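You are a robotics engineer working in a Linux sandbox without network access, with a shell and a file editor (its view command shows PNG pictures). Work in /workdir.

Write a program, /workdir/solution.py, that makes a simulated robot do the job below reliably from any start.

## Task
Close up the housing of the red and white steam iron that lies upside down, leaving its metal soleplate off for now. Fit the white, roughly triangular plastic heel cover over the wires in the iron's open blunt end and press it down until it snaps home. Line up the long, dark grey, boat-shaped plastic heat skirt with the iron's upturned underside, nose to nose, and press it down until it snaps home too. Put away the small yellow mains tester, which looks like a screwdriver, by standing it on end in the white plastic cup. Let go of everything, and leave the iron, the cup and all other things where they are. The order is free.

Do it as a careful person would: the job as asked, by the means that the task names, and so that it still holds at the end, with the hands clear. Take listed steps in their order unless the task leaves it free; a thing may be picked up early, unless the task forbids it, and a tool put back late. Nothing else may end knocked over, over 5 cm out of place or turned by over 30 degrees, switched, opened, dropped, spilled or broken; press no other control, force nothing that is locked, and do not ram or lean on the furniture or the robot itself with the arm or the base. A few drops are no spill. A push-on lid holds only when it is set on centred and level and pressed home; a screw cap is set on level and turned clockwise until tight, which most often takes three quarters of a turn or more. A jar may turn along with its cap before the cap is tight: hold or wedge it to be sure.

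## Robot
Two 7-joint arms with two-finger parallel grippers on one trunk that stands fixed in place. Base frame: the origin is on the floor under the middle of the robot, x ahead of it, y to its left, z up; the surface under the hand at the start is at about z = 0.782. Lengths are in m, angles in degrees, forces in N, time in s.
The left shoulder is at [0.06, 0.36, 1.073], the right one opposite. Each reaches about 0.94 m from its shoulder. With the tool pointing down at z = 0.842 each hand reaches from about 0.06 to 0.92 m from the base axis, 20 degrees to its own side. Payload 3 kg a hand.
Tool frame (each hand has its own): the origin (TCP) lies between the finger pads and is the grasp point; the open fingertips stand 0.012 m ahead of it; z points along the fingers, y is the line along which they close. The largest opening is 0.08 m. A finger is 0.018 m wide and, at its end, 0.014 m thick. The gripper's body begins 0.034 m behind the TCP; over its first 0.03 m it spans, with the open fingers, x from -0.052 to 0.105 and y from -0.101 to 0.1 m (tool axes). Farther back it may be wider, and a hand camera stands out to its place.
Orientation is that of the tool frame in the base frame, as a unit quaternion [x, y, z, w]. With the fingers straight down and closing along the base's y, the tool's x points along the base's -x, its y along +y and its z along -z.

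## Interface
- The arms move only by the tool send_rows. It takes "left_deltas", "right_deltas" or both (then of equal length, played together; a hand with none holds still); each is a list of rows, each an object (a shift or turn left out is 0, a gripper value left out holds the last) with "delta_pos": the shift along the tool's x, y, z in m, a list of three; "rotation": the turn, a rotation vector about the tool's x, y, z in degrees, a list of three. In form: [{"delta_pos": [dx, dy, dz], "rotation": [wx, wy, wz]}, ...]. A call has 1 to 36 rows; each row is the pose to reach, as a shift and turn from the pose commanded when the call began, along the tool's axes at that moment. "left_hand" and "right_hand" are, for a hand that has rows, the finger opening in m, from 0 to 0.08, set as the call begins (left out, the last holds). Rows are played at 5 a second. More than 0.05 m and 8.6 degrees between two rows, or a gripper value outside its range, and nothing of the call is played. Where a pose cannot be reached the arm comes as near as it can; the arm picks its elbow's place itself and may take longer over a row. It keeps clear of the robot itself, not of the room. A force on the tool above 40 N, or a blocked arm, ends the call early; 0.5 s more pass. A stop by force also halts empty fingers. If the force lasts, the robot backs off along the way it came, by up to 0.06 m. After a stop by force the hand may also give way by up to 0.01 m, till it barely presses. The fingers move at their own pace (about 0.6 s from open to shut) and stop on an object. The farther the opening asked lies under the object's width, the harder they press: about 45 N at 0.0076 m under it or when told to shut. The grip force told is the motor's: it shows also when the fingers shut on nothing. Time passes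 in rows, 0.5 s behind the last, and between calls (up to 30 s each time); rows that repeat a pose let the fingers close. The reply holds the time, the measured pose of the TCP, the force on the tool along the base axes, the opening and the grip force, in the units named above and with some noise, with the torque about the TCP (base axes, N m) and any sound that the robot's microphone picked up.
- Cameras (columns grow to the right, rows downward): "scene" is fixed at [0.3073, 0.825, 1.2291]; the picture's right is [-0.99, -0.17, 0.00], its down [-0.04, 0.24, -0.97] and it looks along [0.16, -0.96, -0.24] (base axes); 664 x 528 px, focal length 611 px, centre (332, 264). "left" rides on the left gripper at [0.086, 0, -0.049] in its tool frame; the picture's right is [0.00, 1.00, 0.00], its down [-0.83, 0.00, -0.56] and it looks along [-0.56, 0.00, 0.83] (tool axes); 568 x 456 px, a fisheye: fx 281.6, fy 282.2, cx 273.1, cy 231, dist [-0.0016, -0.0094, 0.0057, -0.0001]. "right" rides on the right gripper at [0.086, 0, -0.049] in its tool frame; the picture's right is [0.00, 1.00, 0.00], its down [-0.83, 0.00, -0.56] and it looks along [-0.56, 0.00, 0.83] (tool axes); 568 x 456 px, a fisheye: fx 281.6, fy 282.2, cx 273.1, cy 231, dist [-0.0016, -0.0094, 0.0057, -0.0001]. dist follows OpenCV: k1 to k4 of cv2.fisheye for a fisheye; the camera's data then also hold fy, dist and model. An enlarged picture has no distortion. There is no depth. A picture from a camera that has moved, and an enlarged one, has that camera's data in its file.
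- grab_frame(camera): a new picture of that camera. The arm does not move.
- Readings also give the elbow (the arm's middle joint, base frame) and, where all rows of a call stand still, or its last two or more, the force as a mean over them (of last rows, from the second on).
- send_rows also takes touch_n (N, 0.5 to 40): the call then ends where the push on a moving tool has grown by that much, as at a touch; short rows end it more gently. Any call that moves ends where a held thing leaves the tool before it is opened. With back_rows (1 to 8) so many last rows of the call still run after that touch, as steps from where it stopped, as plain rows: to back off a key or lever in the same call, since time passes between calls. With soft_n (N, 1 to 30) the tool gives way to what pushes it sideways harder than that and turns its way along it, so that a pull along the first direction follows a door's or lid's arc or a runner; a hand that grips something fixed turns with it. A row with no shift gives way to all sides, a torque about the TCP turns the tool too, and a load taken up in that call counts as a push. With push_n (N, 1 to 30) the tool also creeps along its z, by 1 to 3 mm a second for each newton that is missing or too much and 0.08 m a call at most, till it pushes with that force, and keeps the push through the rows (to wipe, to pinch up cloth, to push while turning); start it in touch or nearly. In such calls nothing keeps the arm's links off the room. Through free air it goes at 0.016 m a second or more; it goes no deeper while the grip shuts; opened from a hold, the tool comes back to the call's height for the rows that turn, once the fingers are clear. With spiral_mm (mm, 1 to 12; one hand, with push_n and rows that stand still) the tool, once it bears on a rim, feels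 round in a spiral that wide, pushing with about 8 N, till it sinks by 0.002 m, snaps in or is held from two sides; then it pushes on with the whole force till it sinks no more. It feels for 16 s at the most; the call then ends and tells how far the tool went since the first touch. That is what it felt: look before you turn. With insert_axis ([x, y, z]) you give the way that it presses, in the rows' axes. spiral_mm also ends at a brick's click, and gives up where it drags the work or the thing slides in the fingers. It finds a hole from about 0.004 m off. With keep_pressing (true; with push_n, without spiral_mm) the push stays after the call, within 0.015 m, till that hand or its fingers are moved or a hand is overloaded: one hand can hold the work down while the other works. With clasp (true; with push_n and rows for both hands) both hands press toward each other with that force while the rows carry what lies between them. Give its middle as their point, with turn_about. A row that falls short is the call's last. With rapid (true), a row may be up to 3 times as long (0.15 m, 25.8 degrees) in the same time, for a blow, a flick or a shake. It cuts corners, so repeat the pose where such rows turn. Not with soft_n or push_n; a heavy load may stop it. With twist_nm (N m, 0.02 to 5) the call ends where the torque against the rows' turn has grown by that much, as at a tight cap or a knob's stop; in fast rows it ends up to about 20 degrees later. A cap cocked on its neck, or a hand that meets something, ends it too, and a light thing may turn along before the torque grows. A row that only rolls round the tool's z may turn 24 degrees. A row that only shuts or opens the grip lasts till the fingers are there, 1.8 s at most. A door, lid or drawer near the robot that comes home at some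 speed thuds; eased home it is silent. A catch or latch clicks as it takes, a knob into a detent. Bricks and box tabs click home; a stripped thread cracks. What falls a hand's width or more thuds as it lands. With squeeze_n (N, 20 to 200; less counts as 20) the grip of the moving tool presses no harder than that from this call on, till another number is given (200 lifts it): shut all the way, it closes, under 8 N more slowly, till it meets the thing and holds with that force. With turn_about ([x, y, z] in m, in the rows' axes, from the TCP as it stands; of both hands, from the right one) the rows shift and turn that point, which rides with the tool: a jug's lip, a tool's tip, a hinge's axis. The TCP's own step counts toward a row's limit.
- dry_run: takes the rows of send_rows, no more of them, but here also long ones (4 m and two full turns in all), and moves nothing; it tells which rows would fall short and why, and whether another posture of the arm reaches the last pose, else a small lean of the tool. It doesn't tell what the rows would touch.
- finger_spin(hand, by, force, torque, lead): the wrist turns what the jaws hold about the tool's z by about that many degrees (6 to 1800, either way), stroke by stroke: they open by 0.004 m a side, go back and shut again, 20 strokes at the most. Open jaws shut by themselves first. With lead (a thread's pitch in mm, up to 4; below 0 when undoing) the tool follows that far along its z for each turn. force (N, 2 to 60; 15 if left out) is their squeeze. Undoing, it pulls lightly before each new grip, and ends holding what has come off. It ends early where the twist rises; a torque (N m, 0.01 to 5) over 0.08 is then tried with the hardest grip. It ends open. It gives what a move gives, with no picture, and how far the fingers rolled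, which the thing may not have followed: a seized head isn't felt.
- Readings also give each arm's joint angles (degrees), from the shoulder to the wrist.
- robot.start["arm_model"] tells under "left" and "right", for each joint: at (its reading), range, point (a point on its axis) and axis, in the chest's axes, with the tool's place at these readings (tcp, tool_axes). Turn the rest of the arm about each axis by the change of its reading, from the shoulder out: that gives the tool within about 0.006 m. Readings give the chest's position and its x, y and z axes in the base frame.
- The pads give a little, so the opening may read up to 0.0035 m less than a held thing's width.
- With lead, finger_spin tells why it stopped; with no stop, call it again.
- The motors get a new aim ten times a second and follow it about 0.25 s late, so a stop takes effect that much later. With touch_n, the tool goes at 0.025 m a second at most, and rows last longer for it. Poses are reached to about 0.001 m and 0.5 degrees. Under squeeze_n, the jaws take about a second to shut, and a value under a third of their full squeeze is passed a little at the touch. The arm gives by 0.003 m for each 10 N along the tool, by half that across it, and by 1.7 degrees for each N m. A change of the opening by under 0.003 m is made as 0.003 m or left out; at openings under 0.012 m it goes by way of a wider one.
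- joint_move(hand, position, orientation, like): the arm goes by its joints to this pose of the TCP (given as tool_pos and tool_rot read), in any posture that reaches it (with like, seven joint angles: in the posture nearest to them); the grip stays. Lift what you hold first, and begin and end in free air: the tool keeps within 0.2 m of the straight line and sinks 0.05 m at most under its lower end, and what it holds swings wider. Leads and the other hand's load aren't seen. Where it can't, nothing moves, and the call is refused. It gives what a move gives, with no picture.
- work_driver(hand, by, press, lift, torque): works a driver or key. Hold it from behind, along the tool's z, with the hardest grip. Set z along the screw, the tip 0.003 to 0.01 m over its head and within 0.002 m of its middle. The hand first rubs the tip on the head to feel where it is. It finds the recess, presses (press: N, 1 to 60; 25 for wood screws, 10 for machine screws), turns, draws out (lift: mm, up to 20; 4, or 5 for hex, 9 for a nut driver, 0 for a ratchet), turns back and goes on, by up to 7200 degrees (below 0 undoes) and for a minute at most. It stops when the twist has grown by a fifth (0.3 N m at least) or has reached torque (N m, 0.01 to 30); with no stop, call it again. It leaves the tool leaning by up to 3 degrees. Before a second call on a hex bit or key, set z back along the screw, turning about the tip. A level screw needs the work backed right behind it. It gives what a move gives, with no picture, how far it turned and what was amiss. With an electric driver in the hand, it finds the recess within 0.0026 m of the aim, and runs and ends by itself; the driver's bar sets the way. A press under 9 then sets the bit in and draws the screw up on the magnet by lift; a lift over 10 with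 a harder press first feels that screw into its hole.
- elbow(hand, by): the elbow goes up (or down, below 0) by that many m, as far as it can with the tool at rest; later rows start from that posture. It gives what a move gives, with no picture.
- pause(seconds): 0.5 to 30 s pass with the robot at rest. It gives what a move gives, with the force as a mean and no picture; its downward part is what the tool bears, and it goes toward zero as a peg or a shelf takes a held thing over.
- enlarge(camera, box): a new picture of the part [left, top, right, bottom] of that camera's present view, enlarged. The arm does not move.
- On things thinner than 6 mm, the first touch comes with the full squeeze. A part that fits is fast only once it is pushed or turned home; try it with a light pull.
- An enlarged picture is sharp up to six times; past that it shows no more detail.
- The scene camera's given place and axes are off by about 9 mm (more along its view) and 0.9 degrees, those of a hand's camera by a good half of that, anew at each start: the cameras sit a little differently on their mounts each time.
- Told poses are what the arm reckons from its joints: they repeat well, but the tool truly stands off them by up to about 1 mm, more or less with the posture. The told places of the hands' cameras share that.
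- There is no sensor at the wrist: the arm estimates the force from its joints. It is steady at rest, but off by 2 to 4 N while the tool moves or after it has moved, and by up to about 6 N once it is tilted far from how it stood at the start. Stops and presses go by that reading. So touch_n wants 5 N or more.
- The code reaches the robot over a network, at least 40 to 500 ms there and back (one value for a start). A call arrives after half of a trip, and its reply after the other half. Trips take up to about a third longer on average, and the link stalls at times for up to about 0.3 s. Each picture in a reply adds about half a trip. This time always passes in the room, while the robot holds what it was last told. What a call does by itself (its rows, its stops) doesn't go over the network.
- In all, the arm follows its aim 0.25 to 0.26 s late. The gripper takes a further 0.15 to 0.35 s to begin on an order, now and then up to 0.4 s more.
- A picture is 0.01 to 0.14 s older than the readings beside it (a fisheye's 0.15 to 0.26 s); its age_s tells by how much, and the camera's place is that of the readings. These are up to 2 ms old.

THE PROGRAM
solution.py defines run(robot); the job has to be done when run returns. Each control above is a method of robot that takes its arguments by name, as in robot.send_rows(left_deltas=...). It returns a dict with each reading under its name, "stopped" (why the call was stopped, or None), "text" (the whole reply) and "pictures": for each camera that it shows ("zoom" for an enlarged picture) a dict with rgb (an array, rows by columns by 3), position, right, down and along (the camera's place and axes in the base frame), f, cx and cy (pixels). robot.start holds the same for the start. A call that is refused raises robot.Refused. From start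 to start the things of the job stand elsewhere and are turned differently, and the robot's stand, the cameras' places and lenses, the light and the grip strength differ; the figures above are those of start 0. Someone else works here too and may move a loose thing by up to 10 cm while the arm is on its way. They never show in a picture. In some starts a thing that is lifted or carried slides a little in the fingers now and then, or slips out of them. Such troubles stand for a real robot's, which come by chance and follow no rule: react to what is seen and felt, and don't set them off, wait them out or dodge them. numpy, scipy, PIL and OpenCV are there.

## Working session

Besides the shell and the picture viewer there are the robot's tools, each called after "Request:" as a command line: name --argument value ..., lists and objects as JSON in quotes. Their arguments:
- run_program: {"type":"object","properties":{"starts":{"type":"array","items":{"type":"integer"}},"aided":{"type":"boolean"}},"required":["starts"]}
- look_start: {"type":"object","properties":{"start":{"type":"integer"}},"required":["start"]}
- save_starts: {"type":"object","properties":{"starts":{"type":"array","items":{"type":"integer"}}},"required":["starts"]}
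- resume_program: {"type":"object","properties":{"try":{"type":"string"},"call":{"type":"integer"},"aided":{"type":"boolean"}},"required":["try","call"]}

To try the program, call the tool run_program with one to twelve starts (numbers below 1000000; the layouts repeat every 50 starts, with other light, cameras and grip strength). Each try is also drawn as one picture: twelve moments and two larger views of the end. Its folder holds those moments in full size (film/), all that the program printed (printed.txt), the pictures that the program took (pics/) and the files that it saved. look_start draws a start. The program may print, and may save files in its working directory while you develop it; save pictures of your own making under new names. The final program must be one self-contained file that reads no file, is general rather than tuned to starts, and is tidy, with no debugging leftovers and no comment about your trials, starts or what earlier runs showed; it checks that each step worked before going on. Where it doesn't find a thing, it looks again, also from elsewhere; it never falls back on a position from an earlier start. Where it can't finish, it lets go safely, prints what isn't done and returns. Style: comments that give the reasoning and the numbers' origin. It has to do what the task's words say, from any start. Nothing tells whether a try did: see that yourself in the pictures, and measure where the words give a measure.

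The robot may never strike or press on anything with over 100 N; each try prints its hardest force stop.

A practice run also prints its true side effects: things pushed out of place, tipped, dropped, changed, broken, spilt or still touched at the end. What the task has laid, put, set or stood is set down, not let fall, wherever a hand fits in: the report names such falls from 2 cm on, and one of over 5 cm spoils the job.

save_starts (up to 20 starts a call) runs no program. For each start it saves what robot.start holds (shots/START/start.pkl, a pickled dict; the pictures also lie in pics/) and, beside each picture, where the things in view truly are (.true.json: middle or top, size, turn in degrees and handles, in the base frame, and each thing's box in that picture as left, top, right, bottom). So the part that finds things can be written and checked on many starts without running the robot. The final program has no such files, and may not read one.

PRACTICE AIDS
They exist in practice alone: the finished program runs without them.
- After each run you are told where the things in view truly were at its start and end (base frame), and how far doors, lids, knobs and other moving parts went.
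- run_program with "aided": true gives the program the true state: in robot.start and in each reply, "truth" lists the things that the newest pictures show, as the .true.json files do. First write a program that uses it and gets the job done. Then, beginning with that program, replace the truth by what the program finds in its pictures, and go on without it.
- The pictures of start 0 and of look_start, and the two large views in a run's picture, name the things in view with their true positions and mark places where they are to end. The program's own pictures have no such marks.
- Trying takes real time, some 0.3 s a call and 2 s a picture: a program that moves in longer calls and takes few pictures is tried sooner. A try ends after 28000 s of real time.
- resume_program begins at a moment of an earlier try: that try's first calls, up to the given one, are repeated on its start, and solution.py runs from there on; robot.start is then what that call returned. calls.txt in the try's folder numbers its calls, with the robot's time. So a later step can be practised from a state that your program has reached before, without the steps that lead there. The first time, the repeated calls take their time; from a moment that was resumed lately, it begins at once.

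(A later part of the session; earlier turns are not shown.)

View /workdir/pics/a.png

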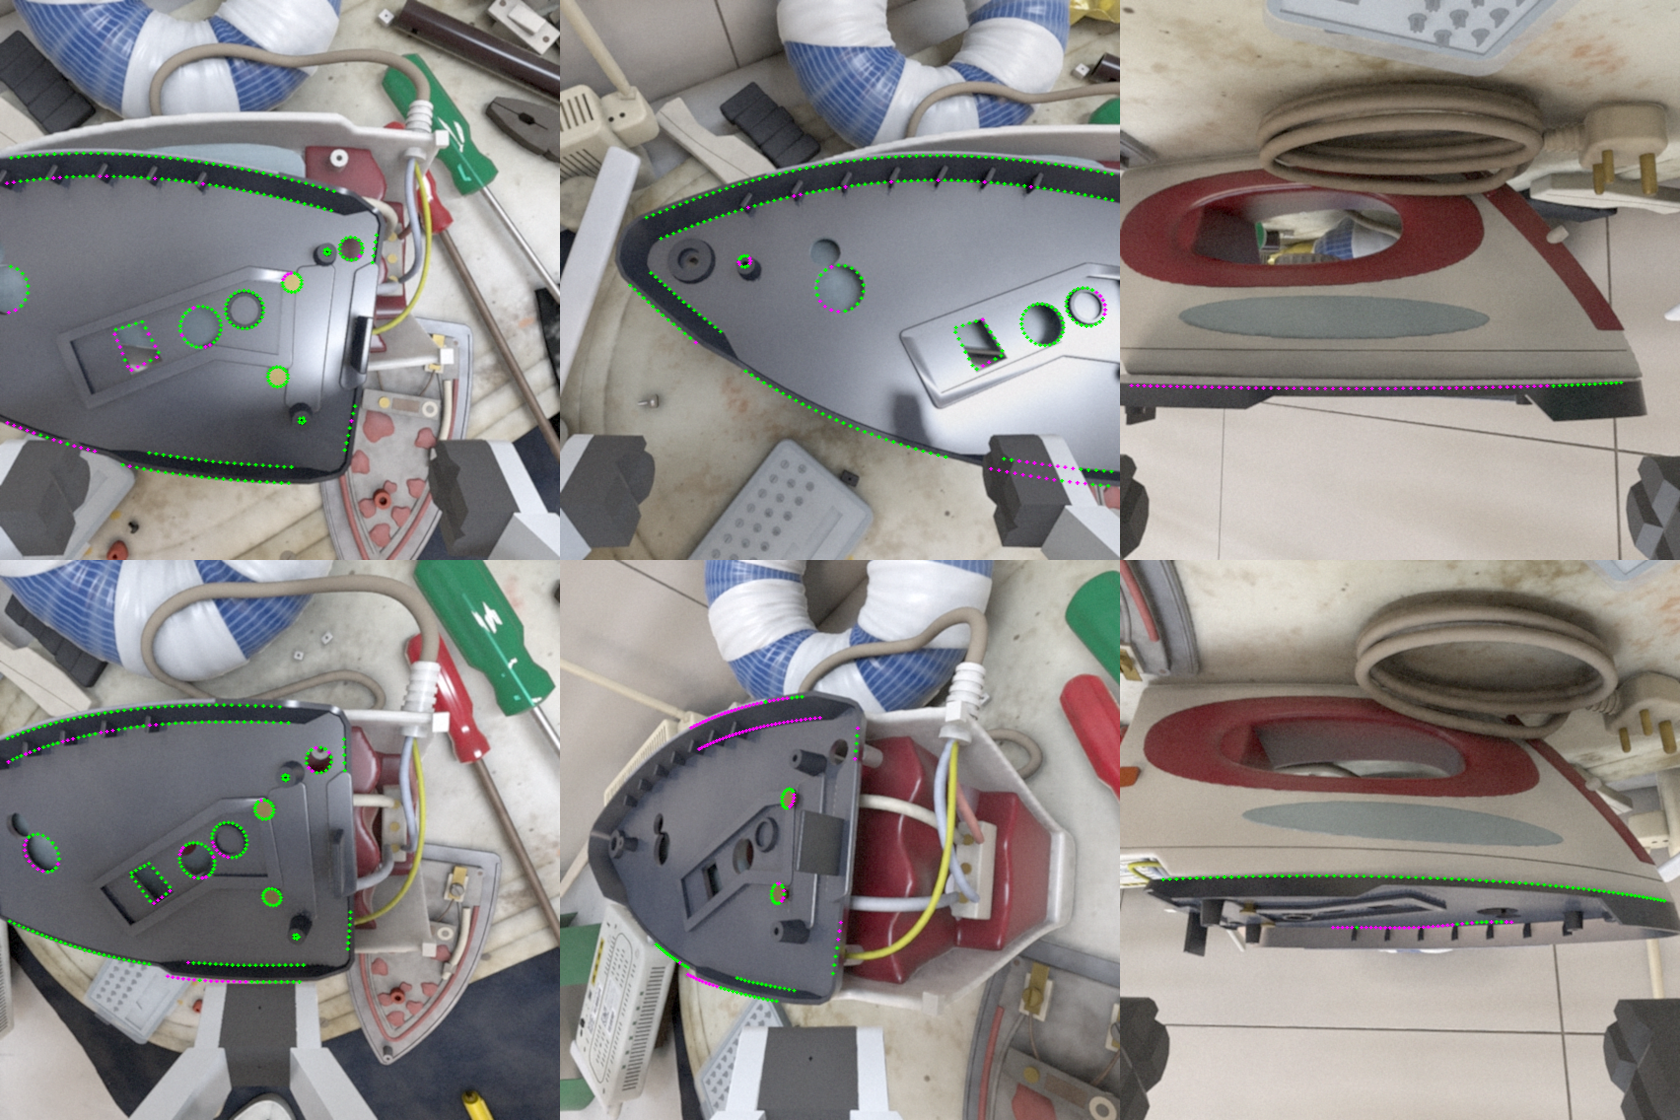

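```bash
cd /workdir && ls && cat base.py
```

```text
base.py
c1.py
c2.py
e1.py
e2.py
e3.py
e4.py
e5.py
e6.py
e7.py
e8.py
fit.py
lib.py
m1.pkl
m1.py
m2.py
mb.py
mh.pkl
mh.py
mk.sh
ms.pkl
ms.py
off.py
pics
runs
s1.py
s2.py
s3.py
shots
solution.py
start0
t.py
tab.py
tools.py
vis.py
import numpy as np, cv2, pickle
from scipy.spatial.transform import Rotation
from scipy.optimize import least_squares
UP = np.array([0.0, 0.0, 1.0])
def unit(v):
    v = np.asarray(v, float)
    return v / np.linalg.norm(v, axis=-1, keepdims=True)
def pose(rotation, position):
    T = np.eye(4); T[:3, :3], T[:3, 3] = rotation, position
    return T
def shift(x=0.0, y=0.0, z=0.0): return pose(np.eye(3), (x, y, z))
def mm(x=0.0, y=0.0, z=0.0): return shift(x / 1000, y / 1000, z / 1000)
def turn(axis, degrees): return pose(Rotation.from_euler(axis, degrees, degrees=True).as_matrix(), (0, 0, 0))
def inverse(T): return pose(T[:3, :3].T, -T[:3, :3].T @ T[:3, 3])
def apply(T, points): return np.asarray(points, float) @ T[:3, :3].T + T[:3, 3]
def rotvec(T): return Rotation.from_matrix(T[:3, :3]).as_rotvec()
def motion(v): return pose(Rotation.from_rotvec(v[3:]).as_matrix(), v[:3])
def axes(z, y, position=(0, 0, 0)):
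    z = unit(z); y = unit(np.asarray(y) - z * np.dot(y, z))
    return pose(np.column_stack([np.cross(y, z), y, z]), position)
MOUNT = axes((-0.5621, 0, 0.8271), (-0.8271, 0, -0.5621), (0.086, 0, -0.049))
def viewpoint(eye, target, right):
    along = unit(np.subtract(target, eye))
    return axes(along, np.cross(along, right), eye) @ inverse(MOUNT)
class Setback(Exception): pass
class Arm:
    def __init__(s, job, name): s.job, s.name, s.held = job, name, None
    def reading(s, key): return s.job.readings[s.name + '_' + key]
    @property
    def pose(s): return pose(Rotation.from_quat(s.reading('tool_rot')).as_matrix(), s.reading('tool_pos'))
    def send(s, rows, grip=None, **options):
        options[s.name + '_deltas'] = [{'delta_pos': T[:3, 3].tolist(), 'rotation': np.degrees(rotvec(T)).tolist()} for T in rows]
        if grip is not None: options[s.name + '_hand'] = grip
        rep = s.job.note(s.job.robot.send_rows(**options))
        if s.held and s.reading('width') < s.held:
            s.held = None; raise Setback('lost: %s' % rep['stopped'])
        return rep
    def move(s, *way, step=0.04, hold=2, **options):
        start = a = s.pose; path = []
        for b in way:
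            w = rotvec(inverse(a) @ b); d = b[:3, 3] - a[:3, 3]
            n = int(max(np.linalg.norm(d) / step, np.degrees(np.linalg.norm(w)) / 7.5)) + 1
            path += [shift(*d * i / n) @ a @ motion(np.r_[0, 0, 0, w * i / n]) for i in range(1, n + 1)]
            a = b
        path += [a] * hold
        for i in range(0, len(path), 36):
            rep = s.send([inverse(start) @ T for T in path[i:i + 36]], **options)
            if rep['stopped']: break
            start = path[i:i + 36][-1]
        e = inverse(a) @ s.pose
        if (rep['stopped'] and 'touch_n' not in options) or (not rep['stopped'] and np.linalg.norm(e[:3, 3]) > 0.003):
            print('  MOVE', s.name, rep['time'], a[:3, 3].round(3), (e[:3, 3] * 1000).round(1), np.round(s.reading('joint angles')), (rep['stopped'] or '')[:150])
        return rep
    def grip(s, width):
        s.held = None
        s.send([np.eye(4)] * 5, grip=width); return s.reading('width')
    def look(s, target=None, radius=None, tag=''):
        r = s.job.robot
        if target is None: pic = s.job.note(r.grab_frame(camera=s.name))['pictures'][s.name]
        else:
            lens = r.start['pictures'][s.name]; x, y, z = apply(inverse(s.pose @ MOUNT), target)
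            t = np.arctan2(np.hypot(x, y), z) / np.hypot(x, y) * lens['f']; u, v = lens['cx'] + x * t, lens['cy'] + y * t
            half = lens['f'] * np.arctan(radius / np.linalg.norm([x, y, z])); H, W = lens['rgb'].shape[:2]
            box = [int(max(0, u - half)), int(max(0, v - half)), int(min(W - 1, u + half)), int(min(H - 1, v + half))]
            pic = s.job.note(r.enlarge(camera=s.name, box=box))['pictures']['zoom']
        pic = dict(pic); pic.update(T=s.pose, hand=s.name, tag=tag, truth=dict(s.job.truth), q=s.reading('joint angles'), time=s.job.readings['time'])
        s.job.log.append(pic); return pic
```

```bash
cd /workdir && cat c1.py c2.py
```

```text
SURVEY = (((0.42, 0.08, 1.15), (0.48, 0.03, 0.78), 0), ((0.45, 0.10, 1.00), (0.78, 0.06, 0.82), 0), ((0.60, None, 1.12), (0.64, 0.03, 0.80), -50),
          ((0.64, None, 1.10), (0.68, 0.03, 0.80), 90), ((0.78, 0.10, 1.20), (0.64, 0.04, 0.80), 140), ((0.80, 0.08, 1.22), (0.86, 0.05, 0.85), 140))
def down(x, y, z, yaw=0): return shift(x, y, z) @ turn('z', yaw) @ turn('y', 180)
def leaning(lean, x, y, z):
    a = np.radians(lean); return axes((0, -np.sin(a), -np.cos(a)), (-1, 0, 0), np.array([x, y, z]) / 1000)
class Job:
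    def __init__(s, robot):
        s.robot, s.readings, s.log, s.truth, s.snaps = robot, {}, [], {}, 0; s.note(robot.start)
        s.L, s.R = Arm(s, 'left'), Arm(s, 'right')
    def note(s, rep):
        s.readings.update(rep); s.snaps += 'snap' in rep.get('text', '')
        for t in rep.get('truth') or []:
            o = s.truth.get(t['name'])
            if o and t['name'] in ('plastic cup', 'yellow mains tester', 'iron heel cover', 'iron heat skirt', 'steam iron housing') and not (s.R.held or s.L.held) and np.linalg.norm(np.subtract(o['centre'], t['centre'])) > 0.01: print('  MOVED', rep['time'], t['name'], o['centre'], t['centre'], o['yaw'], t['yaw'], t['tilt'])
            s.truth[t['name']] = t
        return rep
    def at(s, name, dyaw=0, dz=0):
        t = s.truth[name]; return shift(*t['centre']) @ shift(z=dz) @ turn('z', t['yaw'] + dyaw)
    def iron(s): return s.at('steam iron housing') @ mm(0, 6.5, 0)
    def skirt(s): return s.at('iron heat skirt', dz=-0.013)
    def rel(s, name):
        t = s.truth[name]; return (apply(inverse(s.iron()), t['centre']) * 1000).round(1), t['yaw'], t['tilt']
    def park(s, arm): 
        arm.move(shift(z=0.03) @ arm.pose, down(0.55, 0.42 if arm is s.L else -0.42, 1.15, 0 if arm is s.L else 90))
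    def survey(s):
        s.park(s.R)
        for arm, side in ((s.L, 1), (s.R, -1)):
            for eye, target, yaw in SURVEY:
                y = side * eye[1] if eye[1] else side * 0.08 - 0.22 * np.sin(np.radians(yaw))
                arm.move(viewpoint((eye[0], y, eye[2]), (target[0], side * target[1], target[2]), turn('z', yaw)[:3, 1])); arm.look(tag='survey')
            if arm is s.L: s.park(arm)
    def watch(s, arm, T, eye, target, radius, tag, right=None):
        eye, target = apply(T, np.array(eye) / 1000), apply(T, np.array(target) / 1000)
        arm.move(viewpoint(eye, target, np.cross(UP, target - eye) if right is None else T[:3, :3] @ right)); return arm.look(target, radius, tag)
    def press(s, arm, limit=32):
        f0 = arm.reading('wrist_force')[2]; n0 = s.snaps; z0 = arm.pose[2, 3]; sent = 0
        for i in range(20):
            arm.send([shift(*arm.pose[:3, :3].T @ (-0.002 * UP))] * 2); sent += 0.002; f = arm.reading('wrist_force')[2]
            if s.snaps > n0 or f > limit: break
        print('press', s.snaps > n0, f, round(sent, 3), round(z0 - arm.pose[2, 3], 4))
        arm.send([shift(*arm.pose[:3, :3].T @ ((sent - (z0 - arm.pose[2, 3])) * UP))] * 3)
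        return s.snaps > n0
    def do_skirt(s):
        L, R = s.L, s.R; I = s.iron(); G = leaning(35, -121, 5, 23.5); mid = apply(I, (0, 0, 0.03))
        s.watch(R, I, (-20, 40, 300), (0, 10, 70), 0.15, 'iron', (-1, 0, 0))
        s.watch(L, I, (100, 290, 90), (0, 0, 20), 0.16, 'iron')
        R.move(shift(z=0.06) @ s.skirt() @ G, grip=0.02); R.look(tag='pregrip')
        R.move(shift(z=0.025) @ s.skirt() @ G); R.look(tag='pregrip')
        R.move(s.skirt() @ G, step=0.005, touch_n=6); print('tab', R.grip(0)); R.held = 0.0012
        R.move(shift(z=0.014) @ R.pose, step=0.005); R.look(tag='lifted'); L.look(mid, 0.16, 'lifted')
        seat = s.iron() @ mm(19, 0, 61)
        R.move(shift(z=0.012) @ seat @ G, step=0.01); R.look(tag='hover'); L.look(mid, 0.16, 'hover')
        R.move(shift(z=-0.008) @ seat @ G, step=0.002, touch_n=6); R.grip(0.015)
        R.move(shift(z=0.03) @ R.pose, step=0.01); R.look(tag='laid'); L.look(mid, 0.16, 'laid')
        P = seat @ leaning(45, -65, 20, 26)
        R.move(shift(z=0.03) @ P, grip=0.0); R.move(P, step=0.005)
        s.press(R); R.move(shift(z=0.05) @ R.pose); R.look(tag='snapped'); L.look(mid, 0.16, 'snapped')
        s.watch(R, I, (-60, 30, 260), (-40, 0, 70), 0.13, 'snapped', (-1, 0, 0))
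        s.park(R)
    def cover(s):
        t = s.truth['iron heel cover']; return shift(*t['centre']) @ turn('z', t['yaw'] + 17.7) @ turn('y', -90)
    def do_cover(s):
        L, R = s.L, s.R; a = np.radians(20); GA = axes((-1, 0, 0), (0, np.cos(a), np.sin(a)), (0.008, -0.037, -0.015)); GB = leaning(35, 0, 4, 64)
        L.move(shift(z=0.06) @ L.pose, shift(z=0.2) @ s.cover() @ GA); L.look(s.cover()[:3, 3], 0.13, 'cover')
        L.move(shift(z=0.05) @ s.cover() @ GA, grip=0.022); L.look(tag='cover')
        L.move(s.cover() @ GA, step=0.01, touch_n=6); print('wall', L.grip(0)); L.held = 0.0012
        L.move(shift(z=0.02) @ L.pose); L.look(tag='inleft')
        C = shift(0.56, 0.04, 0.94) @ turn('z', 75) @ turn('y', 70) @ turn('y', -90) @ turn('x', 15)
        L.move(shift(z=0.08) @ L.pose, C @ GA); L.look(tag='present')
        R.move(C @ GB @ shift(z=-0.08), grip=0.04); R.look(tag='present')
        R.move(C @ GB, step=0.01, touch_n=6); print('bar', R.grip(0)); R.held = 0.01
        L.grip(0.022); L.move(L.pose @ shift(z=-0.12), step=0.02); L.look(C[:3, 3], 0.09, 'handed'); R.look(tag='handed')
        I = s.iron(); s.park(L)
        at = lambda *v: I @ mm(*v) @ GB
        R.move(shift(z=0.05) @ R.pose, at(-180, 200, 80), at(-172, 0, 80), at(-170, 0, 40)); R.look(tag='behind')
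        s.watch(L, I, (-60, 350, 100), (-80, 0, 20), 0.14, 'behind')
        c = s.rel('iron heel cover'); off = np.array([-170, 0, 40]) - c[0]
        R.move(at(*off + [-156, 0, 30]), at(*off + [-155, 0, 10]), step=0.01); R.look(tag='near'); L.look(apply(I, (-0.08, 0, 0.02)), 0.14, 'near')
        c = s.rel('iron heel cover'); off += np.array([-155, 0, 10]) - c[0]
        R.move(at(*off + [-145.5, 0, 9]), step=0.002); R.move(at(*off + [-145.5, 0, 4]), step=0.002)
        s.press(R); R.grip(0.025); R.move(R.pose @ shift(z=-0.04), step=0.01); R.look(tag='closed'); L.look(apply(I, (-0.08, 0, 0.02)), 0.14, 'closed'); print(s.rel('iron heel cover'))
        R.move(shift(z=0.08) @ R.pose); s.park(L)
    def do_tester(s):
        R = s.R
        tester = lambda: s.at('yellow mains tester', dyaw=-90)      # x toward the blade
        a = np.radians(30); G = axes((np.sin(a), 0, -np.cos(a)), (0, -1, 0), (-0.057, 0, 0.0102))
        R.move(down(0.6, -0.25, 1.1, 60), shift(z=0.2) @ tester() @ G, grip=0.03); R.look(tester()[:3, 3], 0.13, 'tester')
        R.move(shift(z=0.06) @ tester() @ G); R.look(tag='tester')
        R.move(tester() @ G, step=0.01, touch_n=6); print('handle', R.grip(0), R.pose[2, 3]); R.held = 0.005
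        R.move(shift(z=0.03) @ R.pose); R.look(tag='testerheld'); R.move(shift(z=0.17) @ R.pose)
        cup = lambda: shift(*s.truth['plastic cup']['centre'][:2], 0.785)
        s.watch(s.L, cup(), (40, 280, 230), (0, 0, 130), 0.15, 'cup')
        stand = lambda z, lean=0: cup() @ turn('z', -30) @ shift(z=z) @ turn('x', lean) @ turn('y', 90) @ shift(x=-0.066) @ G
        R.move(shift(z=0.05) @ stand(0.12) @ turn('y', 0), stand(0.12)); R.look(tag='overcup')
        s.L.look(apply(cup(), (0, 0, 0.14)), 0.15, 'overcup')
        R.move(stand(0.02), stand(0.012, 10), step=0.02); R.look(tag='incup')
        R.move(stand(-0.01, 10), step=0.002, touch_n=5); print('tip', R.pose[2, 3] - stand(0, 10)[2, 3], R.reading('wrist_force'), s.truth['yellow mains tester']['foot_top_z'])
        R.grip(0.04); R.move(R.pose @ shift(z=-0.06), step=0.01); R.move(shift(z=0.1) @ R.pose); s.L.look(apply(cup(), (0, 0, 0.08)), 0.13, 'stood'); R.look(tag='stood')
        print(s.truth['yellow mains tester']['tilt'])
def run(robot):
    np.set_printoptions(suppress=True); job = Job(robot)
    try:
        job.survey(); job.do_skirt(); job.do_cover(); job.do_tester()
    except Setback as e: print('SETBACK', job.readings['time'], e)
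    pickle.dump(job.log, open('log.pkl', 'wb'))
def run(robot):
    np.set_printoptions(suppress=True); s = Job(robot); L, R = s.L, s.R
    s.survey(); I = s.iron()
    for eye, t in (((-60, 30, 250), (-60, 20, 60)), ((60, 60, 240), (60, 20, 60)), ((-40, 130, 220), (-40, 10, 60)), ((-110, -50, 220), (-70, 0, 60)), ((-230, 20, 200), (-80, 0, 50)), ((-290, 30, 120), (-130, 0, 20))):
        s.watch(R, I, eye, t, 0.11, 'loose', (-1, 0, 0))
    s.park(R)
    for eye in ((140, 230, 200), (130, 260, 110), (120, 290, 40), (0, 300, 30), (0, 270, 110), (0, 230, 200), (-130, 230, 200), (-150, 270, 110), (-150, 300, 40)):
        s.watch(L, I, eye, (eye[0] * 0.3, 30, 10), 0.13, 'loose')
    s.park(L); C = s.cover()
    for eye, yaw in (((0, 0, 0.22), 0), ((-0.13, 0, 0.16), 0), ((0, 0.13, 0.16), -50), ((0, -0.13, 0.16), 80), ((0.12, 0, 0.18), 140)):
        L.move(viewpoint(C[:3, 3] + eye, C[:3, 3], turn('z', yaw)[:3, 1])); L.look(C[:3, 3], 0.085, 'covermodel')
    L.move(down(0.6, 0.15, 1.1, 60)); s.park(L)
    T = s.at('yellow mains tester')[:3, 3]; K = s.at('plastic cup')[:3, 3]
    for X, tag in ((T, 'testermodel'), (K, 'cupmodel')):
        for eye, yaw in (((0, 0, 0.25), 0), ((0, -0.15, 0.2), 80), ((0.13, 0.0, 0.22), 140)):
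            R.move(viewpoint(X + eye, X, turn('z', yaw)[:3, 1])); R.look(X, 0.085, tag)
    s.do_skirt(); I = s.iron()
    for eye, t in (((-60, 30, 250), (-60, 20, 60)), ((60, 60, 240), (60, 20, 60)), ((-40, 130, 220), (-40, 10, 60)), ((-110, -50, 220), (-70, 0, 60)), ((-230, 20, 200), (-80, 0, 50)), ((-290, 30, 120), (-130, 0, 20))):
        s.watch(R, I, eye, t, 0.11, 'seated', (-1, 0, 0))
    s.park(R)
    for eye in ((140, 230, 200), (120, 290, 40), (0, 270, 110), (-130, 230, 200), (-150, 300, 40)):
        s.watch(L, I, eye, (eye[0] * 0.3, 30, 30), 0.13, 'seated')
    try:
        s.do_cover(); I = s.iron()
        for eye, t in (((-140, 10, 230), (-100, 0, 60)), ((-230, 20, 200), (-110, 0, 40)), ((-300, 30, 120), (-140, 0, 10)), ((-260, 110, 140), (-130, 0, 10))):
            s.watch(R, I, eye, t, 0.11, 'done', (-1, 0, 0))
    except Setback as e: print(e)
    pickle.dump(s.log, open('log.pkl', 'wb'))
```

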